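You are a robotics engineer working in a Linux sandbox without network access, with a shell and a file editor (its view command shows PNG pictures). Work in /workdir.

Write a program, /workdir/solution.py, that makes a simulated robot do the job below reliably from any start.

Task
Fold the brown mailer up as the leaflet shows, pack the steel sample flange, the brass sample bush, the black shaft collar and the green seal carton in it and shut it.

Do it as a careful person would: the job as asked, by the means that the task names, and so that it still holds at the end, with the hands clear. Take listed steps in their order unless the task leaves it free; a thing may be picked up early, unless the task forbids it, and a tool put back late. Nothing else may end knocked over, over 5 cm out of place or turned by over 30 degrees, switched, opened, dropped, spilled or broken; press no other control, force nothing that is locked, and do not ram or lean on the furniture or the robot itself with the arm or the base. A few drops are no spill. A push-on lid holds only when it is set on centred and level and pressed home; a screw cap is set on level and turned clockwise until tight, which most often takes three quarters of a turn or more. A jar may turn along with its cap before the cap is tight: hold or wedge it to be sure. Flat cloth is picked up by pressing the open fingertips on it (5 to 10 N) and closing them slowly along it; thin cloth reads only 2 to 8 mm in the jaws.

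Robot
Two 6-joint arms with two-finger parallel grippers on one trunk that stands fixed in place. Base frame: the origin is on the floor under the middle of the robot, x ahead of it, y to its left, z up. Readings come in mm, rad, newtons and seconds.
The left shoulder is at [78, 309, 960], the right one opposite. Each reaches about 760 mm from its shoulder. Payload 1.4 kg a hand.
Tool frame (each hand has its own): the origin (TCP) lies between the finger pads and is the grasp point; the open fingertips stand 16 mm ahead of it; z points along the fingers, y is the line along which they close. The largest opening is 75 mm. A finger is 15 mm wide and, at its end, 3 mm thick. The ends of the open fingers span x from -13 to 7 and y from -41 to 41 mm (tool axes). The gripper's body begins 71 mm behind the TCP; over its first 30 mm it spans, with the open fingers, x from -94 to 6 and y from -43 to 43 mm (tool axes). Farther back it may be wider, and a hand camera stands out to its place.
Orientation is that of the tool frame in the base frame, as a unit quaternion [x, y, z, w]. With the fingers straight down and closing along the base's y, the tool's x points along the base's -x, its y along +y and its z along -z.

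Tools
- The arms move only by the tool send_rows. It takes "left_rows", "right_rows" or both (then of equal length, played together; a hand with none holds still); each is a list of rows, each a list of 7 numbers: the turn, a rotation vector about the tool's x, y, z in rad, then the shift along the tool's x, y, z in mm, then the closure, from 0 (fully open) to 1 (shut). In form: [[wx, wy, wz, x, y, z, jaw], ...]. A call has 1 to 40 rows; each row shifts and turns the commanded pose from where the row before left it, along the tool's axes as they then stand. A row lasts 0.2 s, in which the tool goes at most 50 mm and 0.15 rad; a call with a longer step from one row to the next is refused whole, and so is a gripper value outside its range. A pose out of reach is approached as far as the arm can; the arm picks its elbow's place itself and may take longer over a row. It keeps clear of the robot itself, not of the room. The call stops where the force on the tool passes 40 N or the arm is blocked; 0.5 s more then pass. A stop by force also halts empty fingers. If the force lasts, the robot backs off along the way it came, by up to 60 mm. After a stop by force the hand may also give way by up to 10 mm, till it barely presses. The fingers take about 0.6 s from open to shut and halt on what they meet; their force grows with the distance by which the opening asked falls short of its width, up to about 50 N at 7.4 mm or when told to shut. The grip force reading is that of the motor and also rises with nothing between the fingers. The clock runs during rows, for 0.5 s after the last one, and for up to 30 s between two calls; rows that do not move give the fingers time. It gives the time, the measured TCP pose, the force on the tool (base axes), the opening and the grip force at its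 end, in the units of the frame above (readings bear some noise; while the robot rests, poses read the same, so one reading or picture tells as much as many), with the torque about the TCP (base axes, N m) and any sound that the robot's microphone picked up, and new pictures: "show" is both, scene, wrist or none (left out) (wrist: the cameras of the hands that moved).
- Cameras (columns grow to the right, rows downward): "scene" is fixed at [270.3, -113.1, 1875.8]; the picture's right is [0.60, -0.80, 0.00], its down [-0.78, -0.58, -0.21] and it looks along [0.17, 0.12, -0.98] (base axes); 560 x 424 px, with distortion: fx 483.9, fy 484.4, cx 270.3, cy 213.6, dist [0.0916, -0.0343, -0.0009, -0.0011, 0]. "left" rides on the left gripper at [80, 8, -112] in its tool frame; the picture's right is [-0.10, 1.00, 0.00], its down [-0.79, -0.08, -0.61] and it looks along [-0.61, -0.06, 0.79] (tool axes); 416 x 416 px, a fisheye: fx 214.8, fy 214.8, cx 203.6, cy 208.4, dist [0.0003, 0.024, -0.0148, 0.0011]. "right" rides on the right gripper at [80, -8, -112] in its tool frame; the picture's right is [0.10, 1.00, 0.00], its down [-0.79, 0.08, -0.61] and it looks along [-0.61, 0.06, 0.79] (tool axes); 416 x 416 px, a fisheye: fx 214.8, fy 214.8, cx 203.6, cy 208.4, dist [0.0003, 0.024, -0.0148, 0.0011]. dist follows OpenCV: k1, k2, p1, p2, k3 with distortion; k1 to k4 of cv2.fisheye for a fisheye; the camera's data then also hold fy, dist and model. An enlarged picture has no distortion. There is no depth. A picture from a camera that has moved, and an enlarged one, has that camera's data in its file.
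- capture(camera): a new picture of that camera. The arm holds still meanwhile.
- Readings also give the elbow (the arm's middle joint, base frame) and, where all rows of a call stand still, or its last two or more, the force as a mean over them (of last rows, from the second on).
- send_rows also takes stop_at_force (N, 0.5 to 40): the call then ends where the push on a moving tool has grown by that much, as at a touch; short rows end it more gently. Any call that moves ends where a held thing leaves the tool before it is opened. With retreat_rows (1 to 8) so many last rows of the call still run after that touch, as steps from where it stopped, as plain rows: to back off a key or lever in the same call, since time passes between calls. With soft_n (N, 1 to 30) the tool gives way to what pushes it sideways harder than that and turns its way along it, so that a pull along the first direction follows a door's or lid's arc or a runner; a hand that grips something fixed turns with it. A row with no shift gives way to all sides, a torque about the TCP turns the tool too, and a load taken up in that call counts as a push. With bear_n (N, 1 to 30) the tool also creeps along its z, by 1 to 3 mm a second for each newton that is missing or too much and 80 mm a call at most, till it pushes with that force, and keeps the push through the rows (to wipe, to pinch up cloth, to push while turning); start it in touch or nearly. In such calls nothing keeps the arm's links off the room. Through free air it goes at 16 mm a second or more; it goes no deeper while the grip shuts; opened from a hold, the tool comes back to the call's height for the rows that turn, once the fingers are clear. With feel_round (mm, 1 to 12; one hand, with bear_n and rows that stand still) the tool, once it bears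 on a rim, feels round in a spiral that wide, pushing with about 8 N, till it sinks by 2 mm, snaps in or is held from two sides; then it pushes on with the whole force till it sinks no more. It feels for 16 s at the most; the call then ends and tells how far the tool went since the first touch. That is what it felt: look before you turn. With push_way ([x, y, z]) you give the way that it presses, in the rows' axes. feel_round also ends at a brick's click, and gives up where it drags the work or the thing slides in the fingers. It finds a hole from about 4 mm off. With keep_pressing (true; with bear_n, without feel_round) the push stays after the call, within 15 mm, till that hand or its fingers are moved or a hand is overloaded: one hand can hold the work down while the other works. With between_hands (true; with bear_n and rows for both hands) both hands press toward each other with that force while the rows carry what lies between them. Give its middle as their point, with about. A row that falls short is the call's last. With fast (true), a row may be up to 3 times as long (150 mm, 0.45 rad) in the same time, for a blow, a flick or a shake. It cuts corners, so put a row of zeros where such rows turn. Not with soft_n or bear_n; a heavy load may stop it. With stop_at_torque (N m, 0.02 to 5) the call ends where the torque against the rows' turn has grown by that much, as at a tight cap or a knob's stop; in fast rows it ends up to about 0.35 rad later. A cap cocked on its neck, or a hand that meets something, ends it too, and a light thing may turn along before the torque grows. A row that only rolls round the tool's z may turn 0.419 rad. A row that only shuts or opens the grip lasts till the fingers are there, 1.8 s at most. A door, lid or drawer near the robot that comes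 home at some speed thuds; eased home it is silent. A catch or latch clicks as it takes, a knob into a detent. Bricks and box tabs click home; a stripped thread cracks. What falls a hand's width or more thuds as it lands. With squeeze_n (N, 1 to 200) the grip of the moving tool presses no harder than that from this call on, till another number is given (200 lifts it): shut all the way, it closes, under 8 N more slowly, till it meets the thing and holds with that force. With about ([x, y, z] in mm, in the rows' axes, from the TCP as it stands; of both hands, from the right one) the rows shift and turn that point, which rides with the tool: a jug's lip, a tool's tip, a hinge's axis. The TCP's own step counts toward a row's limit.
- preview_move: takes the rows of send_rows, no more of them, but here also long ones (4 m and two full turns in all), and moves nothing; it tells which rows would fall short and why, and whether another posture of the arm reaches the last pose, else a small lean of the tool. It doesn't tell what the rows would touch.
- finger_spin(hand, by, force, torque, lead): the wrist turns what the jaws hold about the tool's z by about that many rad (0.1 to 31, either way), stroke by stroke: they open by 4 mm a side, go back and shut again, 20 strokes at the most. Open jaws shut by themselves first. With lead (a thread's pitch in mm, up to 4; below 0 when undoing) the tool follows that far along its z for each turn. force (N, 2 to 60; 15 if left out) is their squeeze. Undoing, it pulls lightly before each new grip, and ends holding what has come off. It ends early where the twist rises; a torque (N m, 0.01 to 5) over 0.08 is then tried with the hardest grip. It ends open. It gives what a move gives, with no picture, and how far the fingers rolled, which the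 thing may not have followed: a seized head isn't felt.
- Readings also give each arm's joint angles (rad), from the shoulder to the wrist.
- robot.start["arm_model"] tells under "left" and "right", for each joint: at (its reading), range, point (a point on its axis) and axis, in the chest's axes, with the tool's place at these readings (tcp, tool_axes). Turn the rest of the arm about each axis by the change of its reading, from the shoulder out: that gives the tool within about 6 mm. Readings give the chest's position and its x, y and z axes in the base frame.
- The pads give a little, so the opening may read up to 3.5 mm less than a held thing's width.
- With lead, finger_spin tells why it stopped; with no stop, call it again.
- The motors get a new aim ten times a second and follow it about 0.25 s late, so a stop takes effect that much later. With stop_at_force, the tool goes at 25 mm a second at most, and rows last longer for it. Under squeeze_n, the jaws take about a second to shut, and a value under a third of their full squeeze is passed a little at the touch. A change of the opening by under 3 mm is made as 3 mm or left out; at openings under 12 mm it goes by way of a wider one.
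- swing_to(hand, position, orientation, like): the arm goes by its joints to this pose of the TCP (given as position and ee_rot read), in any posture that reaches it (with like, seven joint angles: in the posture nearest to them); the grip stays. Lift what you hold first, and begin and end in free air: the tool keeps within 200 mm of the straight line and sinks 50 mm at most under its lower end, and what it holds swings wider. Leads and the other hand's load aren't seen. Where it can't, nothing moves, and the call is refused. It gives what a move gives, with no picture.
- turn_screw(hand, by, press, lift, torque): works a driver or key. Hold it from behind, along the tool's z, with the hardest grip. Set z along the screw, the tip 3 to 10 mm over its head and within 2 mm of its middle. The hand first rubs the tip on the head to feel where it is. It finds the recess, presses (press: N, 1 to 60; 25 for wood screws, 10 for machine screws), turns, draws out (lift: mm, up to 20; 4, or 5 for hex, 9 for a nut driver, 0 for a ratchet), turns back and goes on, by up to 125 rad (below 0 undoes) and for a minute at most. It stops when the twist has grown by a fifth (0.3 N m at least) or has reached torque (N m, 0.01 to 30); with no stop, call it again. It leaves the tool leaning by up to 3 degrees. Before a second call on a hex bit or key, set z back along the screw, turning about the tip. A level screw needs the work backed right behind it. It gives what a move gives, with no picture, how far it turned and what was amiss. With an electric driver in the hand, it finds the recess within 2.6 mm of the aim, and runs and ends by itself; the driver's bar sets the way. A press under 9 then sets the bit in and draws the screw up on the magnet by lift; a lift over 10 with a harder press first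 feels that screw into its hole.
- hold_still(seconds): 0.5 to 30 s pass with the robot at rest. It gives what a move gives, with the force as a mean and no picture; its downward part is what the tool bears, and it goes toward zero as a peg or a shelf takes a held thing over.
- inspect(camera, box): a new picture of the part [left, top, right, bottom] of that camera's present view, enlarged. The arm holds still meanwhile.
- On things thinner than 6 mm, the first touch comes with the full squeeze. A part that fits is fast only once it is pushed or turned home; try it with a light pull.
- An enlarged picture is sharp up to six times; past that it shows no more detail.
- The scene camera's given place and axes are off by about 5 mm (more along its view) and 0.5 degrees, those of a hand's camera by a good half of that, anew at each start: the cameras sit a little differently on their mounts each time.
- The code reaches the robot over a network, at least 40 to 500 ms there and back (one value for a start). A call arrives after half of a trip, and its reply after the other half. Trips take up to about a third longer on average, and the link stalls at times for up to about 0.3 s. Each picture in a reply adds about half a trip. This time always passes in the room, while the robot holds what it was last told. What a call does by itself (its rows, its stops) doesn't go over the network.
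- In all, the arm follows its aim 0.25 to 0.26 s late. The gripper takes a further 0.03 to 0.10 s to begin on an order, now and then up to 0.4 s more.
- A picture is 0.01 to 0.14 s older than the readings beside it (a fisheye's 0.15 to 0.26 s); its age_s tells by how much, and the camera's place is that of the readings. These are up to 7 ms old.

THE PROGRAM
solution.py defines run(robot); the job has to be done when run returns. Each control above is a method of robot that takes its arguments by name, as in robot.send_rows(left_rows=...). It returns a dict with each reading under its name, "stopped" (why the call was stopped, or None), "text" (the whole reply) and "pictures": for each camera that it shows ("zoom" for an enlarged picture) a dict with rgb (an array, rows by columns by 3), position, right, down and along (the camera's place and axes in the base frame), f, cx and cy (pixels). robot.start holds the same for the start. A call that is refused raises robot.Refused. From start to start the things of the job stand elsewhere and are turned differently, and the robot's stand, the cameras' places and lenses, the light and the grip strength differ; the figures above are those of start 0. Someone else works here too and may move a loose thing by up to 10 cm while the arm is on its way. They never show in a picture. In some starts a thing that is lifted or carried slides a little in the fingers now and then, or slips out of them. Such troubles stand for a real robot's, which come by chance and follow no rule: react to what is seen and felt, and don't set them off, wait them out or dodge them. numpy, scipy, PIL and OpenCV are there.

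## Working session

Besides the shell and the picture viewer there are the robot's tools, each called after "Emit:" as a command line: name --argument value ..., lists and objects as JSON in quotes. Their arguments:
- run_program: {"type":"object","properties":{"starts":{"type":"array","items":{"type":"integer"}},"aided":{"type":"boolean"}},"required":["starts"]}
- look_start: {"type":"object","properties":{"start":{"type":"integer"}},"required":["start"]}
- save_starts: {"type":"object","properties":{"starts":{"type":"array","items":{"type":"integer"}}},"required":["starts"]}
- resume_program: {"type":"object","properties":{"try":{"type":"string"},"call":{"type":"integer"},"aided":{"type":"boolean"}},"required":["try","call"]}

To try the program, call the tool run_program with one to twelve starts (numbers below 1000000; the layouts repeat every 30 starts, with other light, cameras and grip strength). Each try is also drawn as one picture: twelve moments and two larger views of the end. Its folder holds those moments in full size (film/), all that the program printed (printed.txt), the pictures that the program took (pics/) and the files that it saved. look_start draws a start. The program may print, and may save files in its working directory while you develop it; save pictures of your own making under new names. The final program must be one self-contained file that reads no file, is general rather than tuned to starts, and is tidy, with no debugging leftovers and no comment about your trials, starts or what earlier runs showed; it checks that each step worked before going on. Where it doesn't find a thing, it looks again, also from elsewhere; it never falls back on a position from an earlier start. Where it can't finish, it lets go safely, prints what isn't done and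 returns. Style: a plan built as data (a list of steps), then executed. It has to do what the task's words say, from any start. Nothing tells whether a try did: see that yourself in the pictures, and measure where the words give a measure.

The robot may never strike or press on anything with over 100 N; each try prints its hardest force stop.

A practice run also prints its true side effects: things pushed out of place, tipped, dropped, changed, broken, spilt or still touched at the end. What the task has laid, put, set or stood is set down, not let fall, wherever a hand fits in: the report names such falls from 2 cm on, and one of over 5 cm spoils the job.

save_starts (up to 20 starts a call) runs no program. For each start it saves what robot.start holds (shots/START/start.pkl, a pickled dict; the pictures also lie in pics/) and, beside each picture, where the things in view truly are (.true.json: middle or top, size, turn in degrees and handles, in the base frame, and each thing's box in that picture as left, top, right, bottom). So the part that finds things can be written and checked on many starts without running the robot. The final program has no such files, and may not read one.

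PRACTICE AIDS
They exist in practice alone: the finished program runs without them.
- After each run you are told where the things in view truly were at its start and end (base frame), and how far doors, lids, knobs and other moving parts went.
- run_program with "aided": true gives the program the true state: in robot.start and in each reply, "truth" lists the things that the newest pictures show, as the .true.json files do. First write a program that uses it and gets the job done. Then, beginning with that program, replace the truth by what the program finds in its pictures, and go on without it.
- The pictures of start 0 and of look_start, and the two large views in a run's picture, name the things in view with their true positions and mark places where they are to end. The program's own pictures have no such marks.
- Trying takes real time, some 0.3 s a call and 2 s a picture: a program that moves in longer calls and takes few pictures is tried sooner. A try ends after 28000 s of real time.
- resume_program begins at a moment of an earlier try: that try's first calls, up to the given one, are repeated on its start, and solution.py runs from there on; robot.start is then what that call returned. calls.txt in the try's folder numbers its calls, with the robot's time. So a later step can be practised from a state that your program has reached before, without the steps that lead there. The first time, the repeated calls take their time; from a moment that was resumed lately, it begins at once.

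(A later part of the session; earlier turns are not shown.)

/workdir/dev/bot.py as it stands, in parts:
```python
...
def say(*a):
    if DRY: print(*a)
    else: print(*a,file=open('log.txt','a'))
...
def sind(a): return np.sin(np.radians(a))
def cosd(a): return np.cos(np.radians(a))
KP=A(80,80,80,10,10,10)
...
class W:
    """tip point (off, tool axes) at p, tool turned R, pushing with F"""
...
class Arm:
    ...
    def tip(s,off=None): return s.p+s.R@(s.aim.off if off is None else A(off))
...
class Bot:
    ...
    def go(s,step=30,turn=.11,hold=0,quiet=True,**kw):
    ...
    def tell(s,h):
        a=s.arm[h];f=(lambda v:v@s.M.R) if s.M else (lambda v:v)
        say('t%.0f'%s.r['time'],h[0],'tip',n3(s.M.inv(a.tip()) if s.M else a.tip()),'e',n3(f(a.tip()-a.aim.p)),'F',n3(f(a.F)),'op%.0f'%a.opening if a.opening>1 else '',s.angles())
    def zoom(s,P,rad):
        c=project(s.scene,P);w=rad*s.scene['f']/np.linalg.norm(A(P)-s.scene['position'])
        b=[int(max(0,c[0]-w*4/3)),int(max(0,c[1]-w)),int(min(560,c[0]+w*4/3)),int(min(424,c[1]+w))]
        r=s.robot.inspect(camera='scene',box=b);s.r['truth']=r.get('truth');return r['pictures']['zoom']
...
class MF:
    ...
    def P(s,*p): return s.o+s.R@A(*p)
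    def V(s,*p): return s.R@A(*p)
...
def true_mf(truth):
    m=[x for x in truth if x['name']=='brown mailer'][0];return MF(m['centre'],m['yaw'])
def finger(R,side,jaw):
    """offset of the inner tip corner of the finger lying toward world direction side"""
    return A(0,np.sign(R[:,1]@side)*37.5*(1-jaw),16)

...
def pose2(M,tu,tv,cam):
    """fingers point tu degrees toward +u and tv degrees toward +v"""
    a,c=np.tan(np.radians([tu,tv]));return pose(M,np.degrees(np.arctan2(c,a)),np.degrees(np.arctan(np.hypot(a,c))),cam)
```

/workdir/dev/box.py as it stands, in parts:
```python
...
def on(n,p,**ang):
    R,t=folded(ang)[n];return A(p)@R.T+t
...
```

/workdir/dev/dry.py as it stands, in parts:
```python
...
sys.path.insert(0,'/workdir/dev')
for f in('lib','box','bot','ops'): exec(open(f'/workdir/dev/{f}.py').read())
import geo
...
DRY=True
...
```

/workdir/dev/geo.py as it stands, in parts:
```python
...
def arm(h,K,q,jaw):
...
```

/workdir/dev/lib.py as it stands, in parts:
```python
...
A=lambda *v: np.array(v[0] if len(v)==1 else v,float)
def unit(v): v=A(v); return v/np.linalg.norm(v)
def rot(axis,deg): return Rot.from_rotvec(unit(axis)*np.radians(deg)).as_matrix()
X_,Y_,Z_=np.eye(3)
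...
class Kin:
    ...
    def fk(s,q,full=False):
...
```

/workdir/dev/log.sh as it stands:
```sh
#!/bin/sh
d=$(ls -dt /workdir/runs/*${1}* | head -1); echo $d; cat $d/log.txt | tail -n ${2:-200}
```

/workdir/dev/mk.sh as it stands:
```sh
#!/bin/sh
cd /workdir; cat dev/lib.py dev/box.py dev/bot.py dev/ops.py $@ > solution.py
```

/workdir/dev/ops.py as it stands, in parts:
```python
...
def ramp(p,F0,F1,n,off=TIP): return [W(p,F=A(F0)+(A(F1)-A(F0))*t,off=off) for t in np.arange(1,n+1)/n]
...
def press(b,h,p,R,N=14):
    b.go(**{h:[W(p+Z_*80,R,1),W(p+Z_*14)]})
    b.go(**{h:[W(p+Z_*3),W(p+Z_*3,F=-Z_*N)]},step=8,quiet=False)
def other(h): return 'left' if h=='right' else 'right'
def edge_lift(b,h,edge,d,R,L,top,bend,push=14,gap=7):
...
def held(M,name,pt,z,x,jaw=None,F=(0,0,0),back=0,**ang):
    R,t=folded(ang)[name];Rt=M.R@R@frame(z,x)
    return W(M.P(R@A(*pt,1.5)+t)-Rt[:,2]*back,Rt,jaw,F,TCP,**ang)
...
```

```bash
cd /workdir; sh dev/log.sh
```

```text
/workdir/runs/024_start14
t87 r tip 22,14,-2 e 2,-1,-5 F -0,-1,15  bw=35 lid=15 @405,-41,-2
t89 l tip -0,198,92 e -0,0,1 F 3,1,-2  bw=35 lid=15 @405,-41,-2
t92 l tip -2,108,167 e -2,-3,5 F 2,0,-0  bw=57 lid=23 @405,-41,-2
t96 l tip -2,108,167 e -2,-3,5 F 2,0,-0  bw=57 lid=23 @405,-41,-2
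t97 l tip -0,152,142 e -0,2,1 F -2,-1,2  bw=43 lid=20 @405,-41,-2
t99 l tip -0,184,112 e -0,1,1 F -2,-1,1  bw=39 lid=19 @405,-41,-3
t100 l tip 2,194,99 e 2,2,1 F -2,-1,1  bw=39 lid=19 @405,-41,-3
t107 l tip 2,194,99 e 2,2,1 F -2,-1,1  bw=39 lid=19 @405,-41,-3
t110 l tip -2,48,180 e -2,-3,8 F -1,2,0  bw=73 lid=28 @405,-41,-3
t114 l tip -2,48,180 e -2,-3,8 F -1,2,0  bw=73 lid=28 @405,-41,-3
t116 l tip -3,100,164 e -3,4,-2 F 1,0,1  bw=58 lid=26 @405,-41,-3
t117 l tip 1,141,149 e 1,4,0 F -2,0,1  bw=46 lid=22 @405,-41,-3
t119 l tip 2,195,101 e 2,2,2 F -1,-0,1  bw=39 lid=19 @405,-41,-3
t126 l tip 2,195,101 e 2,2,2 F -1,-0,1  bw=39 lid=19 @405,-41,-3
t130 l tip -1,4,170 e -1,-3,4 F -2,2,1  bw=85 lid=33 @405,-41,-3
t134 l tip -1,4,170 e -1,-3,4 F -2,2,1  bw=85 lid=33 @405,-41,-3
t135 l tip 1,54,172 e 1,3,-0 F 2,-0,-1  bw=72 lid=29 @405,-41,-3
t137 l tip -0,98,165 e -0,2,-1 F -0,-0,1  bw=60 lid=24 @405,-41,-3
t139 l tip 3,192,100 e 3,-0,1 F -1,-1,0  bw=44 lid=19 @405,-41,-3
t146 l tip 3,192,100 e 3,-0,1 F -1,-1,0  bw=44 lid=19 @405,-41,-3
t150 l tip -1,-37,152 e -1,-2,3 F 0,1,2  bw=100 lid=32 @405,-41,-3
t154 l tip -1,-37,152 e -1,-2,3 F 0,1,2  bw=100 lid=32 @405,-41,-3
t156 l tip -1,9,169 e -1,2,3 F 0,1,1  bw=87 lid=29 @405,-41,-3
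t158 l tip 1,53,173 e 1,2,1 F 1,-1,-0  bw=75 lid=25 @405,-41,-3
t161 l tip 1,194,101 e 1,1,2 F -2,-1,0  bw=53 lid=19 @405,-41,-3
t168 l tip 1,194,101 e 1,1,2 F -2,-1,0  bw=53 lid=19 @405,-41,-3
```

```bash
cd /workdir; cat > dev/t11.py <<'E'
def run(robot):
    b=Bot(robot,'024')
    if DRY: b.M=MF((405,-41),-2);b.ang=dict(bw=53,lid=19)
    else: b.M=true_mf(robot.capture(camera='scene')['truth'])
    M=b.M
    b.go(right=[W(b.R.tip()),W(M.P(20,-20,100),pose2(M,-5,45,180),1),W(M.P(175,-30,100),pose2(M,-15,45,180))])
    press(b,'right',M.P(175,-20,0),pose2(M,-15,45,180),14)
    R=pose2(M,20,-60,180)
    def at(a,F=0): return W(M.P(-30,51.5+130*cosd(a),130*sind(a)),pose2(M,25,np.interp(a,[90,150],[-65,-20]),180),F=M.V(0,-sind(a),cosd(a))*F,bw=a-12,lid=19)
    b.go(left=[W(M.P(-30,220,110),pose2(M,25,-65,180),1),at(55)],quiet=False)
    for t in (125,145,160,175):
        b.go(left=[at(a,2) for a in np.arange(70,t+1,5)],hold=1,quiet=False)
        for u in (t-30,t-50): b.go(left=[at(a) for a in (u+20,u+10,u)],hold=1,quiet=False)
        b.go(left=[at(a) for a in np.arange(t-55,59,-5)],hold=1,quiet=False)
E
python3 dev/dry.py dev/t11.py 14 | tail -12; sh dev/mk.sh dev/t11.py; tail -2 runs/024*/calls.txt
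```

```text
  l guard 99 hands 93 table 82 minx 231 joint 0.55 l.lid:3 r.flap:1 r.rw:-1 
  l guard 123 hands 99 table 90 minx 236 joint 0.95 l.lid:5 r.rw:-1 
  l guard 203 hands 99 table 118 minx 248 joint 0.73 l.lid:5 
  l guard 276 hands 99 table 96 minx 260 joint 0.51 l.lid:1 l.flap:5 
  l guard 67 hands 61 table 53 minx 230 joint 0.55 l.lid:3 r.flap:-1 r.rw:-1 
  l guard 93 hands 78 table 73 minx 233 joint 1.10 l.lid:4 r.flap:-1 r.rw:-1 
  l guard 156 hands 99 table 105 minx 241 joint 0.90 l.lid:5 
  l guard 232 hands 99 table 96 minx 252 joint 0.51 l.lid:1 l.flap:5 
  l guard 52 hands 47 table 20 minx 230 joint 0.55 l.lid:2 r.flap:-1 r.rw:-1 
  l guard 71 hands 54 table 42 minx 233 joint 1.22 l.lid:3 r.flap:1 r.rw:-1 
  l guard 107 hands 93 table 82 minx 236 joint 1.05 l.lid:5 r.flap:1 r.rw:-1 
  l guard 188 hands 99 table 96 minx 246 joint 0.51 l.lid:1 l.flap:5 
65 160.7 s send_rows
66 167.5 s hold_still
```

```bash
cd /workdir; sed -i "s/pose2(M,-15,45,180)/pose2(M,-10,5,270)/g; s/M.P(175,-20,0)/M.P(178,0,0)/; s/(125,145,160,175)/(125,145,160)/" dev/t11.py; python3 dev/dry.py dev/t11.py 14 | tail -16; sh dev/mk.sh dev/t11.py
```

```text
   UNREACHABLE right [582.9 -47.2 723. ] 87 [2.55, 0.42, 0.0, 0.0, 1.38, 0.98]
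   UNREACHABLE right [582.9 -47.2 723. ] 87 [2.55, 0.42, 0.0, 0.0, 1.38, 0.98]
  r guard 142 hands 99 table 13 minx 452 joint 0.00    <<<<
  l guard 186 hands 99 table 90 minx 226 joint 0.39 l.flap:-0 l.lid:0 
  l guard 44 hands 65 table 98 minx 241 joint 0.52 l.lid:2 l.flap:7 r.rw:-1 r.lid:-1 
  l guard 65 hands 68 table 117 minx 244 joint 0.73 l.lid:5 r.lid:-1 r.rw:-1 
  l guard 129 hands 91 table 109 minx 258 joint 0.57 l.lid:4 
  l guard 182 hands 99 table 96 minx 260 joint 0.51 l.lid:1 l.flap:5 
  l guard -10 hands 56 table 82 minx 231 joint 0.55 l.lid:3 r.rw:-1 r.lid:-1 r.flap:3   <<<<
  l guard 10 hands 56 table 90 minx 236 joint 0.95 l.lid:5 r.lid:-1 r.flap:3 r.rw:-1   <<<<
  l guard 79 hands 73 table 118 minx 248 joint 0.73 l.lid:5 r.lid:-1 r.rw:-1 
  l guard 142 hands 94 table 96 minx 260 joint 0.51 l.lid:1 l.flap:5 
  l guard -41 hands 44 table 53 minx 230 joint 0.55 l.lid:3 r.rw:-1 r.lid:-1 r.flap:3   <<<<
  l guard -16 hands 54 table 73 minx 233 joint 1.10 l.lid:4 r.lid:-1 r.flap:3 r.rw:-1   <<<<
  l guard 38 hands 62 table 105 minx 241 joint 0.90 l.lid:5 r.lid:-1 r.rw:-1 
  l guard 104 hands 84 table 96 minx 252 joint 0.51 l.lid:1 l.flap:5 r.lid:-1 r.rw:-1 
```

Emit:
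resume_program --try "024_start14" --call 66 --aided true

```text
start 14: the program crashed; ended at 193 s after 10 calls; force stops 0; side effects: sample box lid is still touched; sample box right side is still touched; sample box right dust is still touched; picture: runs/025_start14/film.png
truly, at the start (base frame, mm): brown mailer middle [414.0, -15.0, 721.0], turned -84.0 degrees; steel sample flange middle [363.0, 288.0, 729.0], turned -167.0 degrees; brown mailer inside top [418.0, -15.0, 723.0], turned -84.0 degrees; brass sample bush middle [500.0, 265.0, 730.0], turned 93.0 degrees; black shaft collar middle [505.0, -233.0, 729.0], turned 64.0 degrees; green seal carton middle [566.0, -346.0, 729.0], turned -19.0 degrees; brown mailer left front ear middle [324.0, 89.0, 721.0], turned to -0.0 degrees (shut 90.0, open 0.0); brown mailer left outer wall middle [402.0, 107.0, 721.0], turned to -0.0 degrees (shut 90.0, open 0.0); brown mailer left wall top middle [398.0, 139.0, 721.0], turned to -0.0 degrees (shut 90.0, open 0.0); brown mailer left inner wall middle [395.0, 170.0, 721.0], turned to -0.0 degrees (shut 90.0, open 0.0); brown mailer front wall middle [334.0, -23.0, 721.0], turned to 0.0 degrees (shut 90.0, open 0.0); brown mailer left back ear middle [481.0, 105.0, 721.0], turned to 0.0 degrees (shut 90.0, open 0.0); brown mailer back wall middle [494.0, -7.0, 721.0], turned to -0.0 degrees (shut 90.0, open 0.0); brown mailer right front ear middle [347.0, -135.0, 721.0], turned to -0.0 degrees (shut 90.0, open 0.0); brown mailer left lid wing middle [563.0, 104.0, 721.0], turned to 0.0 degrees (shut 90.0, open 0.0); brown mailer right outer wall middle [427.0, -137.0, 721.0], turned to -0.0 degrees (shut 90.0, open 0.0)
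truly, at the end (base frame, mm): brown mailer middle [394.0, -107.0, 721.0], turned 31.0 degrees; steel sample flange middle [363.0, 288.0, 729.0], turned -167.0 degrees; brown mailer inside top [392.0, -104.0, 723.0], turned 31.0 degrees; brass sample bush middle [500.0, 265.0, 730.0], turned 93.0 degrees; black shaft collar middle [519.0, -245.0, 729.0], turned 49.0 degrees; green seal carton middle [566.0, -346.0, 729.0], turned -19.0 degrees; brown mailer lid middle [387.0, -97.0, 819.0], turned to 27.3 degrees (shut 90.0, open 0.0); brown mailer right front ear middle [531.0, -116.0, 722.0], turned to 0.4 degrees (shut 90.0, open 0.0); brown mailer right outer wall middle [498.0, -43.0, 721.0], turned to -0.0 degrees (shut 90.0, open 0.0); brown mailer right wall top middle [526.0, -27.0, 721.0], turned to 0.2 degrees (shut 90.0, open 0.0); brown mailer back wall middle [369.0, -67.0, 750.0], turned to 99.2 degrees (shut 90.0, open 0.0); brown mailer tuck flap middle [411.0, -135.0, 879.0], turned to 0.4 degrees (shut 90.0, open 0.0); brown mailer right inner wall middle [553.0, -10.0, 722.0], turned to -0.0 degrees (shut 90.0, open 0.0); brown mailer left lid wing middle [299.0, -150.0, 819.0], turned to 0.4 degrees (shut 90.0, open 0.0); brown mailer right back ear middle [465.0, -9.0, 749.0], turned to 0.6 degrees (shut 90.0, open 0.0); brown mailer right lid wing middle [469.0, -37.0, 825.0], turned to -29.6 degrees (shut 90.0, open 0.0)
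truly, parts that move: brown mailer left front ear turns from 90 (shut) to 0 (open) degrees: -0 at the start, -0 to 0.3 on the way, 0.3 at the end; brown mailer left outer wall turns from 90 (shut) to 0 (open) degrees: -0 at the start, -0 to 0.5 on the way, 0.4 at the end; brown mailer left wall top turns from 90 (shut) to 0 (open) degrees: -0 at the start, -0 to -0 on the way, -0 at the end; brown mailer left inner wall turns from 90 (shut) to 0 (open) degrees: -0 at the start, -0 to -0 on the way, -0 at the end; brown mailer front wall turns from 90 (shut) to 0 (open) degrees: 0 at the start, 0 to 0.1 on the way, 0.1 at the end; brown mailer left back ear turns from 90 (shut) to 0 (open) degrees: 0 at the start, 0 to 0.4 on the way, 0.4 at the end; brown mailer back wall turns from 90 (shut) to 0 (open) degrees: -0 at the start, -0 to 99.6 on the way, 99.2 at the end; brown mailer right front ear turns from 90 (shut) to 0 (open) degrees: -0 at the start, -0 to 0.5 on the way, 0.4 at the end
Traceback (most recent call last):
  File "solution.py", line 308, in run
    b.go(left=[at(a,2) for a in np.arange(70,t+1,5)],hold=1,quiet=False)
    ~~~~^^^^^^^^^^^^^^^^^^^^^^^^^^^^^^^^^^^^^^^^^^^^^^^^^^^^^^^^^^^^^^^^
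  File "solution.py", line 148, in go
    s.send(cmds,hold,**kw)
    ~~~~~~^^^^^^^^^^^^^^^^
  File "solution.py", line 176, in send
    if ex and not s.r['stopped'] and 'reach' in ex[0]: raise RuntimeError('row fell short')
                                                       ^^^^^^^^^^^^^^^^^^^^^^^^^^^^^^^^^^^^
RuntimeError: row fell short
```

```bash
cd /workdir; sh dev/log.sh
```

```text
/workdir/runs/025_start14
   UNREACHABLE right [485.6 -69.3 820. ] 3 [2.71, 0.63, 0.14, 0.0, 0.95, 1.75]
   UNREACHABLE right [495.9 -70.5 820. ] 18 [2.7, 0.64, 0.14, 0.0, 0.99, 1.65]
   UNREACHABLE right [506.2 -71.7 820. ] 27 [2.68, 0.64, 0.14, 0.0, 1.04, 1.56]
   UNREACHABLE right [516.5 -72.9 820. ] 36 [2.67, 0.65, 0.14, 0.0, 1.08, 1.47]
   UNREACHABLE right [526.8 -74.1 820. ] 43 [2.66, 0.65, 0.14, 0.0, 1.13, 1.38]
   UNREACHABLE right [537.1 -75.3 820. ] 50 [2.64, 0.66, 0.14, 0.0, 1.18, 1.3]
   UNREACHABLE right [547.3 -76.5 820. ] 55 [2.63, 0.66, 0.14, 0.0, 1.23, 1.21]
   UNREACHABLE right [557.6 -77.7 820. ] 60 [2.62, 0.66, 0.14, 0.0, 1.28, 1.12]
   UNREACHABLE right [567.9 -78.9 820. ] 65 [2.61, 0.66, 0.14, 0.0, 1.33, 1.04]
   UNREACHABLE right [578.2 -80.1 820. ] 68 [2.6, 0.66, 0.14, 0.0, 1.38, 0.95]
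   UNREACHABLE right [580.5 -65.2 810. ] 77 [2.58, 0.64, 0.14, 0.0, 1.38, 0.97]
   UNREACHABLE right [582.8 -50.3 800. ] 86 [2.56, 0.62, 0.14, 0.0, 1.38, 0.99]
   UNREACHABLE right [582.8 -50.3 778. ] 89 [2.56, 0.59, 0.14, 0.0, 1.38, 0.99]
   UNREACHABLE right [582.8 -50.3 756. ] 90 [2.56, 0.55, 0.14, 0.02, 1.38, 0.99]
   UNREACHABLE right [582.8 -50.3 734. ] 89 [2.56, 0.51, 0.14, 0.06, 1.38, 0.99]
   UNREACHABLE right [582.8 -50.3 728.5] 88 [2.56, 0.5, 0.14, 0.07, 1.38, 0.99]
   UNREACHABLE right [582.8 -50.3 723. ] 88 [2.56, 0.49, 0.14, 0.07, 1.38, 0.99]
   UNREACHABLE right [582.8 -50.3 723. ] 88 [2.56, 0.49, 0.14, 0.07, 1.38, 0.99]
   UNREACHABLE right [582.8 -50.3 723. ] 88 [2.56, 0.49, 0.14, 0.07, 1.38, 0.99]
   UNREACHABLE right [582.8 -50.3 723. ] 88 [2.56, 0.49, 0.14, 0.07, 1.38, 0.99]
   UNREACHABLE right [582.8 -50.3 723. ] 88 [2.56, 0.49, 0.14, 0.07, 1.38, 0.99]
t178 r tip 107,-38,2 e -71,-38,-1 F -0,-0,15  lid=19 @405,-40,-2
t180 l tip -32,127,108 e -2,1,1 F -1,0,2  lid=19 bw=52 @405,-40,-2
t184 l tip -38,-21,103 e -8,2,-4 F -2,2,2  lid=26 bw=87 @393,-93,24
t186 l tip -31,41,130 e -1,1,0 F 1,1,-1  lid=22 bw=62 @393,-93,24
t187 l tip -30,88,127 e 0,3,1 F 0,0,0  lid=19 bw=53 @393,-93,24
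t189 l tip -27,119,114 e 3,2,2 F -2,-1,2  lid=19 bw=53 @393,-93,24
   !! left hand out of reach, approached as far as the arm can: row 16 (row 16: the arm would meet the other arm; short by 7.0 mm and 0.035 rad)
```

```bash
cd /workdir
cat > dev/t12.py <<'E'
def run(robot):
    b=Bot(robot,'023')
    if DRY: b.M=MF((411,-43),-2)
    else: b.M=true_mf(robot.capture(camera='scene')['truth'])
    M=b.M;U=35
    press(b,'left',M.P(25,15,0),pose2(M,10,-38,180),16)
    edge_lift(b,'right',M.P(25,-109,0),M.V(0,1,0),pose2(M,5,10,180),58,62,3,push=10)
    if b.ang.get('fw',0)<15 and not DRY: return
    b.go(left=[W(b.L.tip()),W(b.L.tip()+Z_*50),W(M.P(0,220,100))])
    zf=A(sind(10),cosd(10),0)
    g=lambda a,jaw=None,**k:held(M,'fw',(U,-88),zf,-X_,jaw,fw=a,**k)
    a0=max(b.ang.get('fw',40),38)
    for t in (100,120,140):
        b.go(right=[g(a0,.4,back=60),g(a0,.4)],step=20,quiet=False);b.go(right=g(a0,1),hold=2,quiet=False)
        b.go(right=[g(a,F=-Z_*5) for a in np.linspace(a0,t,6)],hold=1,quiet=False)
        b.go(right=[g(a,F=-Z_*2) for a in np.linspace(t,t*.68,3)],hold=1,quiet=False)
        b.go(right=g(t*.68,.4),hold=2,quiet=False);b.go(right=g(t*.68,.4,back=60),quiet=False)
        a0=b.ang['fw']
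        if not DRY: M=b.M=true_mf(b.r['truth'])
E
python3 dev/dry.py dev/t12.py 14 | tail -32; sh dev/mk.sh dev/t12.py
```

```text
  l guard 394 hands 99 table 21 minx 239 joint 0.38  
  l guard 433 hands 99 table 10 minx 300 joint 1.03  
  r guard 142 hands 56 table 27 minx 177 joint 0.13    <<<<
  r guard 138 hands 52 table 13 minx 323 joint 0.99  
  l+r guard 87 hands 43 table 10 minx 301 joint 1.01  
  l+r guard 78 hands 18 table 10 minx 302 joint 0.83  
  l+r guard 91 hands 18 table 10 minx 300 joint 0.77  
  l guard 97 hands 32 table 10 minx 309 joint 0.88  
  r guard 324 hands 99 table 2 minx 313 joint 0.69  
  r guard 417 hands 99 table 19 minx 332 joint 0.73 r.fw:-1 
  r guard 219 hands 99 table 19 minx 322 joint 0.72 r.fw:-1 
  r guard 218 hands 99 table 31 minx 328 joint 0.72 r.fw:-1 
  r guard 342 hands 99 table 23 minx 331 joint 1.23  
  r guard 352 hands 99 table 50 minx 315 joint 1.08  
  r guard 338 hands 99 table 23 minx 315 joint 1.08  
  r guard 338 hands 99 table 31 minx 333 joint 1.23 r.fw:-1 
  r guard 144 hands 99 table 28 minx 323 joint 0.21 r.fw:-1 
  r guard 145 hands 99 table 28 minx 329 joint 0.21 r.fw:-1 
  r guard 292 hands 99 table 31 minx 332 joint 1.03  
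  r guard 296 hands 99 table 60 minx 317 joint 0.89  
  r guard 286 hands 99 table 31 minx 317 joint 0.89  
  r guard 286 hands 99 table 35 minx 334 joint 1.03 r.fw:-1 
   UNREACHABLE right [445.  -73.1 750.1] 42 [2.33, 0.64, 0.53, 0.12, 0.93, 1.29]
   UNREACHABLE right [445.1 -70.4 747.5] 55 [2.31, 0.62, 0.53, 0.16, 0.86, 1.24]
   UNREACHABLE right [445.2 -67.7 745. ] 71 [2.29, 0.6, 0.53, 0.17, 0.81, 1.18]
  r guard 111 hands 95 table -0 minx 319 joint 0.11 r.base:-1 r.fw:-1 
   UNREACHABLE right [445.2 -67.7 745. ] 71 [2.29, 0.6, 0.53, 0.17, 0.81, 1.18]
   UNREACHABLE right [445.1 -70.5 747.2] 56 [2.31, 0.62, 0.53, 0.16, 0.86, 1.24]
   UNREACHABLE right [445.  -73.3 749.4] 43 [2.33, 0.64, 0.53, 0.12, 0.92, 1.29]
  r guard 109 hands 95 table -0 minx 320 joint 0.08 r.base:-1 r.fw:-1   <<<<
  r guard 240 hands 99 table 33 minx 333 joint 0.81  
  r guard 231 hands 99 table 53 minx 322 joint 0.65  
```

```bash
cd /workdir; sed -i "s/U=35/U=-35/; s/zf=A(sind(10),cosd(10),0)/zf=A(sind(15),cosd(15),0)/; s/M.P(25,15,0)/M.P(25,30,0)/; s/(100,120,140)/(95,115,135)/" dev/t12.py; python3 dev/dry.py dev/t12.py 14 | tail -26; sh dev/mk.sh dev/t12.py
```

```text
  l guard 395 hands 99 table 21 minx 239 joint 0.38  
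  l guard 440 hands 99 table 10 minx 301 joint 1.02  
  r guard 156 hands 70 table 27 minx 177 joint 0.13    <<<<
  r guard 153 hands 67 table 13 minx 323 joint 0.99  
  l+r guard 101 hands 57 table 10 minx 302 joint 1.01  
  l+r guard 91 hands 32 table 10 minx 303 joint 0.83  
  l+r guard 104 hands 32 table 10 minx 301 joint 0.77  
  l guard 113 hands 47 table 10 minx 310 joint 0.88  
  r guard 323 hands 99 table 1 minx 229 joint 0.64  
  r guard 419 hands 99 table 19 minx 254 joint 0.71 r.fw:-1 
  r guard 231 hands 99 table 19 minx 243 joint 0.71 r.fw:-1 
  r guard 229 hands 99 table 29 minx 244 joint 0.83 r.fw:-1 
  r guard 351 hands 99 table 20 minx 248 joint 0.83  
  r guard 360 hands 99 table 37 minx 231 joint 0.76  
  r guard 345 hands 99 table 20 minx 231 joint 0.76  
  r guard 345 hands 99 table 29 minx 255 joint 0.83 r.fw:-1 
  r guard 163 hands 99 table 29 minx 244 joint 0.66 r.fw:-1 
  r guard 161 hands 99 table 30 minx 249 joint 0.66 r.fw:-1 
  r guard 299 hands 99 table 29 minx 253 joint 0.96  
  r guard 307 hands 99 table 57 minx 233 joint 0.93  
  r guard 293 hands 99 table 29 minx 233 joint 0.93  
  r guard 293 hands 99 table 33 minx 256 joint 0.96 r.fw:-1 
  r guard 90 hands 85 table 21 minx 245 joint 0.09 r.fw:-1   <<<<
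  r guard 88 hands 85 table 21 minx 251 joint 0.09 r.fw:-1   <<<<
  r guard 245 hands 99 table 34 minx 254 joint 1.14  
  r guard 244 hands 99 table 63 minx 239 joint 0.96  
```

Emit:
resume_program --try "023_start14" --call 6 --aided true

```text
start 14: the program ran to its end; ended at 79 s after 27 calls; force stops 0; side effects: none; picture: runs/026_start14/film.png
truly, at the start (base frame, mm): brown mailer middle [414.0, -15.0, 721.0], turned -84.0 degrees; steel sample flange middle [363.0, 288.0, 729.0], turned -167.0 degrees; brown mailer inside top [418.0, -15.0, 723.0], turned -84.0 degrees; brass sample bush middle [500.0, 265.0, 730.0], turned 93.0 degrees; black shaft collar middle [505.0, -233.0, 729.0], turned 64.0 degrees; green seal carton middle [566.0, -346.0, 729.0], turned -19.0 degrees; brown mailer left front ear middle [324.0, 89.0, 721.0], turned to -0.0 degrees (shut 90.0, open 0.0); brown mailer left outer wall middle [402.0, 107.0, 721.0], turned to -0.0 degrees (shut 90.0, open 0.0); brown mailer left wall top middle [398.0, 139.0, 721.0], turned to -0.0 degrees (shut 90.0, open 0.0); brown mailer left inner wall middle [395.0, 170.0, 721.0], turned to -0.0 degrees (shut 90.0, open 0.0); brown mailer front wall middle [334.0, -23.0, 721.0], turned to 0.0 degrees (shut 90.0, open 0.0); brown mailer left back ear middle [481.0, 105.0, 721.0], turned to 0.0 degrees (shut 90.0, open 0.0); brown mailer back wall middle [494.0, -7.0, 721.0], turned to -0.0 degrees (shut 90.0, open 0.0); brown mailer right front ear middle [347.0, -135.0, 721.0], turned to -0.0 degrees (shut 90.0, open 0.0); brown mailer left lid wing middle [563.0, 104.0, 721.0], turned to 0.0 degrees (shut 90.0, open 0.0); brown mailer right outer wall middle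 [427.0, -137.0, 721.0], turned to -0.0 degrees (shut 90.0, open 0.0)
truly, at the end (base frame, mm): brown mailer middle [430.0, -17.0, 721.0], turned -9.0 degrees; steel sample flange middle [363.0, 288.0, 729.0], turned -167.0 degrees; brown mailer inside top [430.0, -13.0, 723.0], turned -9.0 degrees; brass sample bush middle [500.0, 265.0, 730.0], turned 93.0 degrees; black shaft collar middle [519.0, -245.0, 729.0], turned 49.0 degrees; green seal carton middle [566.0, -346.0, 729.0], turned -19.0 degrees; brown mailer front wall middle [420.0, -79.0, 748.0], turned to 67.5 degrees (shut 90.0, open 0.0); brown mailer left front ear middle [309.0, -61.0, 747.0], turned to -1.4 degrees (shut 90.0, open 0.0); brown mailer tuck flap middle [468.0, 214.0, 722.0], turned to 0.6 degrees (shut 90.0, open 0.0); brown mailer lid middle [455.0, 140.0, 721.0], turned to 0.0 degrees (shut 90.0, open 0.0); brown mailer left outer wall middle [309.0, 3.0, 722.0], turned to 0.6 degrees (shut 90.0, open 0.0); brown mailer left lid wing middle [354.0, 157.0, 722.0], turned to 1.1 degrees (shut 90.0, open 0.0); brown mailer left wall top middle [277.0, 8.0, 722.0], turned to -0.0 degrees (shut 90.0, open 0.0); brown mailer back wall middle [443.0, 62.0, 721.0], turned to -0.0 degrees (shut 90.0, open 0.0); brown mailer left inner wall middle [246.0, 13.0, 722.0], turned to -0.0 degrees (shut 90.0, open 0.0); brown mailer left back ear middle [331.0, 79.0, 722.0], turned to 1.3 degrees (shut 90.0, open 0.0)
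truly, parts that move: brown mailer left front ear turns from 90 (shut) to 0 (open) degrees: -0 at the start, -1.7 to 0.3 on the way, -1.4 at the end; brown mailer left outer wall turns from 90 (shut) to 0 (open) degrees: -0 at the start, -0 to 1.7 on the way, 0.6 at the end; brown mailer left wall top turns from 90 (shut) to 0 (open) degrees: -0 at the start, -0.1 to -0 on the way, -0 at the end; brown mailer left inner wall turns from 90 (shut) to 0 (open) degrees: -0 at the start, -0 to -0 on the way, -0 at the end; brown mailer front wall turns from 90 (shut) to 0 (open) degrees: 0 at the start, 0 to 127.6 on the way, 67.5 at the end; brown mailer left back ear turns from 90 (shut) to 0 (open) degrees: 0 at the start, 0 to 1.4 on the way, 1.3 at the end; brown mailer back wall turns from 90 (shut) to 0 (open) degrees: -0 at the start, -0.1 to 0.4 on the way, -0 at the end; brown mailer right front ear turns from 90 (shut) to 0 (open) degrees: -0 at the start, -0 to 0.5 on the way, 0.4 at the end
```

```bash
cd /workdir; sh dev/log.sh
```

```text
/workdir/runs/026_start14
t24 l tip 24,31,0 e -1,1,-3 F -2,3,16   @411,-43,-2
t30 r tip 20,-105,0 e 0,2,1 F -1,-11,4 op75  @411,-43,-2
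t33 r tip 19,-92,38 e -1,-18,-13 F -1,-10,2 op75 fw=41 @411,-43,-2
t35 r tip 18,-107,63 e -1,-1,0 F 0,-1,-1 op75 fw=16 @411,-43,-2
t41 r tip -33,-83,26 e 2,-3,2 F -2,-1,2 op45 fw=14 @412,-37,-2
t43 r tip -31,-78,30 e 4,2,6 F -1,-1,2 op2 fw=34 @417,-25,-3
t46 r tip -31,-33,56 e 4,15,19 F -2,-1,14 op2 fw=88 @418,-23,-4
t49 r tip -29,-58,46 e 6,9,12 F -1,-2,8 op2 fw=60 @420,-22,-3
t50 r tip -30,-62,41 e 5,6,6 F 1,-0,0 op46 fw=44 @420,-21,-4
t52 r tip -53,-93,87 e -2,-1,0 F -1,0,-1 op46 fw=44 @420,-21,-4
t54 r tip -36,-76,27 e -1,2,-0 F -1,-0,1 op46 fw=44 @420,-21,-4
t56 r tip -33,-75,27 e 2,2,0 F -1,-0,1 op2 fw=43 @422,-18,-5 tilt1
t60 r tip -32,-31,41 e 3,5,6 F 0,-1,6 op2 fw=112 @426,-17,-6
t63 r tip -32,-57,39 e 3,2,2 F 1,1,0 op2 fw=76 @425,-18,-6
t64 r tip -35,-58,38 e 0,1,1 F 0,0,0 op45 fw=57 @425,-18,-6
t65 r tip -53,-71,94 e -2,-0,-0 F 2,1,-1 op45 fw=57 @425,-18,-6
t68 r tip -35,-70,33 e 0,1,1 F -1,-1,1 op45 fw=57 @425,-18,-6
t69 r tip -32,-69,33 e 3,2,1 F -2,-1,1 op2 fw=55 @429,-15,-7 tilt1
   UNREACHABLE right [387.2 -42.5 749.3] 15 [2.19, 0.61, 0.51, 0.0, 0.92, 1.08]
   UNREACHABLE right [387.5 -39.9 747.3] 91 [2.18, 0.6, 0.51, 0.06, 0.88, 1.04]
t74 r tip -31,-20,38 e 4,6,11 F -2,-3,12 op2 fw=128 @430,-14,-7 tilt1
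   UNREACHABLE right [387.5 -39.9 747.3] 91 [2.18, 0.6, 0.51, 0.06, 0.88, 1.04]
   UNREACHABLE right [387.2 -42.7 749.2] 10 [2.19, 0.63, 0.53, 0.0, 0.92, 1.09]
t76 r tip -32,-50,42 e 3,0,4 F 0,1,3 op2 fw=91 @430,-19,-9
t78 r tip -34,-49,42 e 1,1,4 F 1,2,0 op45 fw=69 @430,-17,-9
t79 r tip -50,-49,99 e 1,-1,3 F -0,-1,-2 op45 fw=68 @430,-17,-9
```

```bash
cd /workdir
cat > dev/ops2.py <<'E'
KC=8/180
def crease(length,a): return KC*length*np.where(a<13,a,.4*a+7.8)
def give(a,n):
    """mm per newton of the tip along n"""
    p,R,J,_=a.kin.fk(a.qd,True);t=J[:3].T@n+J[3:].T@np.cross(R@a.aim.off,n);return (t*t/KP).sum()/1000
FLEX=.3
def sweep(b,h,chunks,brace=.5,bias=0,settle=2,step=12,tol=2.5):
    """chunks of (W, push direction, newtons); the push is corrected by the lag seen after each chunk"""
    a=b.arm[h];o=b.arm[other(h)].aim
    for i,c in enumerate(chunks+[chunks[-1][-1:]]*settle):
        ws=[W(w.p+n*FLEX*max(f+bias,0),w.R,w.jaw,w.F+n*max(f+bias,0),w.off,**w.ang) for w,n,f in c]
        go={h:ws}
        if brace: go[other(h)]=[W(o.p,F=A(*(-brace*w.F[:2]),o.F[2]),off=o.off) for w in ws]
        b.go(**go,step=step,quiet=h)
        if DRY:
            if i>=len(chunks)-1: break
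            continue
        n=c[-1][1];lag=(ws[-1].p-a.tip())@n;bias+=np.clip(lag/give(a,n),-4,4)
        say('      lag %.1f model %.1f bias %.1f'%(lag,c[-1][2],bias))
        if i>=len(chunks)-1 and lag<tol: break
    return bias
def cut(pts,n): return [pts[i:i+n] for i in range(0,len(pts),n)]
def touch_edge(b,h,edge,d,R,push,gap=7):
    a=b.arm[h];off=finger(R,-d,0);p=edge-d*gap;o=b.arm[other(h)].aim
    b.go(**{h:[W(p+Z_*60,R,0,off=off),W(p+Z_*14,off=off)]})
    b.go(**{h:[W(p,off=off),W(p,F=-Z_*2,off=off)]},step=8)
    p=a.tip()+d*(gap+3)
    b.go(**{h:ramp(p,d*3-Z_*3,d*push-Z_*2,3,off),other(h):W(o.p,F=A(0,0,o.F[2])-d*push*.5)},quiet=h,hold=1,step=3)
    return off,a.tip()-edge
def front_wall(b,U=25,top=170):
    M=b.M;P=9
    press(b,'left',M.P(U,32,0),pose2(M,10,-38,180),18)
    off,sh=touch_edge(b,'right',M.P(U,-109,0),M.V(0,1,0),pose2(M,5,10,180),P)
    nrm=lambda a:M.V(0,sind(a),cosd(a))
    sweep(b,'right',cut([(W(M.P(on('fw',(U,-109,0),fw=a))+M.R@rot(-X_,a)@M.R.T@sh,F=nrm(a+90)*P,off=off,fw=a),nrm(a),crease(180,a)/58) for a in np.arange(8,73,8)],3),settle=1,step=8)
    p=b.R.tip();o=b.L.aim
    b.go(right=[W(p,off=off),W(p+M.V(0,-45,10),off=off,fw=35)],left=W(o.p,F=A(0,0,o.F[2])),quiet='right')
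    a0=b.ang.get('fw',35);R=lambda a:pose2(M,10,np.interp(a,[90,160],[55,45]),180)
    at=lambda a,r=42:M.P(on('fw',(U,-51.5-r,-2.5),fw=a))
    b.go(right=[W(M.P(U,-150,50),R(0),1),W(M.P(U,-125,14)),W(at(25))],step=20,quiet=False)
    sweep(b,'right',cut([(W(at(a),R(a),fw=a),nrm(a),crease(180,a)/42*np.clip((a-30)/40,0,1)) for a in np.linspace(35,top,15)],3))
    b.go(right=W(b.R.tip(),F=-Z_*20),left=[W(b.L.tip()),W(b.L.tip()+Z_*50)],quiet='right')
def back_wall(b,U=10,top=155):
    M=b.M;P=6.5;e=M.P(U,260.5,0)
    b.go(left=W(M.P(U,200,80)))
    off,sh=touch_edge(b,'left',e,M.V(0,-1,0),pose2(M,5,-10,180),P);arc=[]
    for th in np.linspace(0,26,9)[1:]:
        k=min(1,th/15);ang=dict(bw=th,lid=14*k,flap=6*k);q=on('flap',(U,260.5,0),**ang);t=unit(A(U,51.5,1.5)-q)
        arc.append((W(M.P(q)+sh,F=M.V(t*P),off=off,**ang),M.V(np.cross(t,X_)),1.2*k))
    sweep(b,'left',cut(arc,4),settle=0)
    p=b.L.tip();b.go(left=[W(p,off=off),W(p+M.V(0,70,10),off=off,bw=0,lid=14,flap=0)],step=20,quiet=False)
    R=lambda a:pose2(M,12,np.interp(a,[100,160],[-55,-35]),180)
    pol=lambda a,r:M.P(U,51.5+r*cosd(a),1.5+r*sind(a));nrm=lambda a:M.V(0,-sind(a),cosd(a))
    b.go(left=[W(M.P(U,300,70),R(0),1),W(M.P(U,285,12)),W(pol(3,178))],step=20,quiet=False)
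    path=[(12,178),(25,178),(40,175),(55,168),(68,155),(77,135),(84,110),(88,90),(92,74),(100,73)]
    sweep(b,'left',cut([(W(pol(a,r),R(a),bw=a-12,lid=22),nrm(a),crease(180,a-8)/r) for a,r in path],2),settle=0,step=15)
    w=b.L.aim;down=M.V(0,-.4,-.92)
    b.go(left=W(w.p,F=down*8),quiet=False)
    at=lambda a,r=42:M.P(on('fw',(25,-51.5-r,-2.5),fw=a))
    b.go(right=[W(at(a),F=M.V(0,sind(a),cosd(a))*(a-95)/8,fw=a) for a in(165,140,115,95)]+[W(M.P(25,-110,30)),W(M.P(25,-210,50))],step=15,quiet=False)
    sweep(b,'left',cut([(W(pol(a+3,73),R(a),bw=a,lid=np.interp(a,[130,155],[30,-9])),down,crease(180,a)/(73*nrm(a)@down)) for a in np.linspace(105,top,6)],2),brace=0)
    b.go(left=[W(pol(a+3,73),F=down*(a-85)/9,bw=a) for a in (135,115,95)]+[W(pol(60,90),bw=85,lid=0),W(M.P(U,200,110))],step=15,quiet=False)
E
cat > dev/t13.py <<'E'
def run(robot):
    b=Bot(robot,'023')
    if DRY: b.M=MF((411,-43),-2)
    else: b.M=true_mf(robot.capture(camera='scene')['truth'])
    M=b.M
    front_wall(b);b.zoom(M.P(0,30,30),240);b.tell('left')
    back_wall(b);b.zoom(M.P(0,30,30),240);b.tell('left')
E
sed -i "s/for f in('lib','box','bot','ops')/for f in('lib','box','bot','ops','ops2')/" dev/dry.py; sed -i 's#dev/ops.py#dev/ops.py dev/ops2.py#' dev/mk.sh
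python3 dev/dry.py dev/t13.py 14 ; sh dev/mk.sh dev/t13.py
```

```text
  l guard 395 hands 99 table 21 minx 239 joint 0.38  
  l guard 441 hands 99 table 10 minx 297 joint 1.01  
  r guard 161 hands 72 table 27 minx 177 joint 0.13    <<<<
  r guard 157 hands 69 table 13 minx 323 joint 0.99  
  l+r guard 111 hands 59 table 10 minx 298 joint 1.01  
  l+r guard 117 hands 61 table 10 minx 299 joint 0.94  
  l+r guard 109 hands 46 table 10 minx 299 joint 0.87  
  l+r guard 93 hands 28 table 10 minx 299 joint 0.82  
  l+r guard 103 hands 28 table 10 minx 297 joint 0.82  
  r guard 195 hands 87 table 13 minx 318 joint 0.57 r.fw:3 
  l+r guard 240 hands 99 table 10 minx 297 joint 0.60 r.fw:-1 
  l+r guard 204 hands 95 table 10 minx 298 joint 0.61 r.fw:3 
  l+r guard 173 hands 74 table 10 minx 299 joint 0.64  
  l+r guard 157 hands 53 table 10 minx 299 joint 0.74  
  l+r guard 157 hands 38 table 10 minx 298 joint 0.83 r.fw:6 
  l+r guard 166 hands 38 table 10 minx 287 joint 0.86 r.fw:6 
  l guard 204 hands 82 table 65 minx 317 joint 0.89 r.fw:6 
  l guard 302 hands 99 table 27 minx 323 joint 0.85 r.fw:6 
  l guard 300 hands 99 table 13 minx 321 joint 1.01 r.fw:6 
  l+r guard 265 hands 99 table 13 minx 288 joint 0.86 r.fw:6 
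  l+r guard 262 hands 99 table 14 minx 289 joint 0.78 r.fw:6 
  l+r guard 248 hands 99 table 14 minx 289 joint 0.62 r.fw:6 
  l guard 257 hands 99 table 140 minx 321 joint 0.59 r.fw:6 
  l guard 353 hands 99 table 10 minx 323 joint 0.57 r.fw:6 l.flap:-1 
  l+r guard 379 hands 99 table 14 minx 287 joint 0.57 l.flap:-1 r.fw:6 
  l+r guard 318 hands 99 table 14 minx 287 joint 0.58 l.flap:-1 r.fw:6 
  l+r guard 248 hands 99 table 14 minx 287 joint 0.62 r.fw:6 
  l+r guard 212 hands 76 table 14 minx 288 joint 0.68 l.lid:1 r.fw:6 
  l+r guard 190 hands 62 table 14 minx 288 joint 0.71 l.lid:-1 r.fw:6 
  l guard 193 hands 62 table 72 minx 309 joint 0.73 l.lid:0 r.fw:6 
  r guard 185 hands 63 table 17 minx 293 joint 0.74 l.lid:0 
  l guard 353 hands 99 table 68 minx 303 joint 0.77  
  l guard 322 hands 99 table 54 minx 300 joint 0.88  
  l guard 293 hands 99 table 34 minx 296 joint 1.02 l.bw:7 l.lid:3 
  l guard 307 hands 99 table 46 minx 297 joint 0.92 l.lid:-1 l.flap:-1 
```

Emit:
resume_program --try "023_start14" --call 6 --aided true

```text
start 14: the program ran to its end; ended at 97 s after 42 calls; force stops 0; side effects: none; picture: runs/027_start14/film.png
truly, at the start (base frame, mm): brown mailer middle [414.0, -15.0, 721.0], turned -84.0 degrees; steel sample flange middle [363.0, 288.0, 729.0], turned -167.0 degrees; brown mailer inside top [418.0, -15.0, 723.0], turned -84.0 degrees; brass sample bush middle [500.0, 265.0, 730.0], turned 93.0 degrees; black shaft collar middle [505.0, -233.0, 729.0], turned 64.0 degrees; green seal carton middle [566.0, -346.0, 729.0], turned -19.0 degrees; brown mailer left front ear middle [324.0, 89.0, 721.0], turned to -0.0 degrees (shut 90.0, open 0.0); brown mailer left outer wall middle [402.0, 107.0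, 721.0], turned to -0.0 degrees (shut 90.0, open 0.0); brown mailer left wall top middle [398.0, 139.0, 721.0], turned to -0.0 degrees (shut 90.0, open 0.0); brown mailer left inner wall middle [395.0, 170.0, 721.0], turned to -0.0 degrees (shut 90.0, open 0.0); brown mailer front wall middle [334.0, -23.0, 721.0], turned to 0.0 degrees (shut 90.0, open 0.0); brown mailer left back ear middle [481.0, 105.0, 721.0], turned to 0.0 degrees (shut 90.0, open 0.0); brown mailer back wall middle [494.0, -7.0, 721.0], turned to -0.0 degrees (shut 90.0, open 0.0); brown mailer right front ear middle [347.0, -135.0, 721.0], turned to -0.0 degrees (shut 90.0, open 0.0); brown mailer left lid wing middle [563.0, 104.0, 721.0], turned to 0.0 degrees (shut 90.0, open 0.0); brown mailer right outer wall middle [427.0, -137.0, 721.0], turned to -0.0 degrees (shut 90.0, open 0.0)
truly, at the end (base frame, mm): brown mailer middle [403.0, -91.0, 721.0], turned -2.0 degrees; steel sample flange middle [363.0, 288.0, 729.0], turned -167.0 degrees; brown mailer inside top [403.0, -87.0, 723.0], turned -2.0 degrees; brass sample bush middle [500.0, 265.0, 730.0], turned 93.0 degrees; black shaft collar middle [519.0, -245.0, 729.0], turned 49.0 degrees; green seal carton middle [566.0, -346.0, 729.0], turned -19.0 degrees; brown mailer front wall middle [401.0, -139.0, 750.0], turned to 96.9 degrees (shut 90.0, open 0.0); brown mailer right front ear middle [507.0, -159.0, 751.0], turned to -43.7 degrees (shut 90.0, open 0.0); brown mailer lid middle [407.0, 4.0, 790.0], turned to 82.4 degrees (shut 90.0, open 0.0); brown mailer left front ear middle [295.0, -151.0, 751.0], turned to -43.7 degrees (shut 90.0, open 0.0); brown mailer tuck flap middle [406.0, -11.0, 863.0], turned to -1.2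 degrees (shut 90.0, open 0.0); brown mailer right lid wing middle [510.0, 1.0, 790.0], turned to -1.1 degrees (shut 90.0, open 0.0); brown mailer right outer wall middle [526.0, -96.0, 722.0], turned to 0.1 degrees (shut 90.0, open 0.0); brown mailer left lid wing middle [304.0, 9.0, 790.0], turned to -1.1 degrees (shut 90.0, open 0.0); brown mailer back wall middle [406.0, -12.0, 731.0], turned to 19.6 degrees (shut 90.0, open 0.0); brown mailer right wall top middle [558.0, -97.0, 722.0], turned to 0.0 degrees (shut 90.0, open 0.0)
truly, parts that move: brown mailer left front ear turns from 90 (shut) to 0 (open) degrees: -0 at the start, -76.2 to 0.3 on the way, -43.7 at the end; brown mailer left outer wall turns from 90 (shut) to 0 (open) degrees: -0 at the start, -0 to 0.1 on the way, 0 at the end; brown mailer left wall top turns from 90 (shut) to 0 (open) degrees: -0 at the start, -0 to -0 on the way, -0 at the end; brown mailer left inner wall turns from 90 (shut) to 0 (open) degrees: -0 at the start, -0 to -0 on the way, -0 at the end; brown mailer front wall turns from 90 (shut) to 0 (open) degrees: 0 at the start, 0 to 162.1 on the way, 96.9 at the end; brown mailer left back ear turns from 90 (shut) to 0 (open) degrees: 0 at the start, 0 to 0.4 on the way, 0.4 at the end; brown mailer back wall turns from 90 (shut) to 0 (open) degrees: -0 at the start, -0.1 to 50 on the way, 19.6 at the end; brown mailer right front ear turns from 90 (shut) to 0 (open) degrees: -0 at the start, -76.2 to 0.5 on the way, -43.7 at the end
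```

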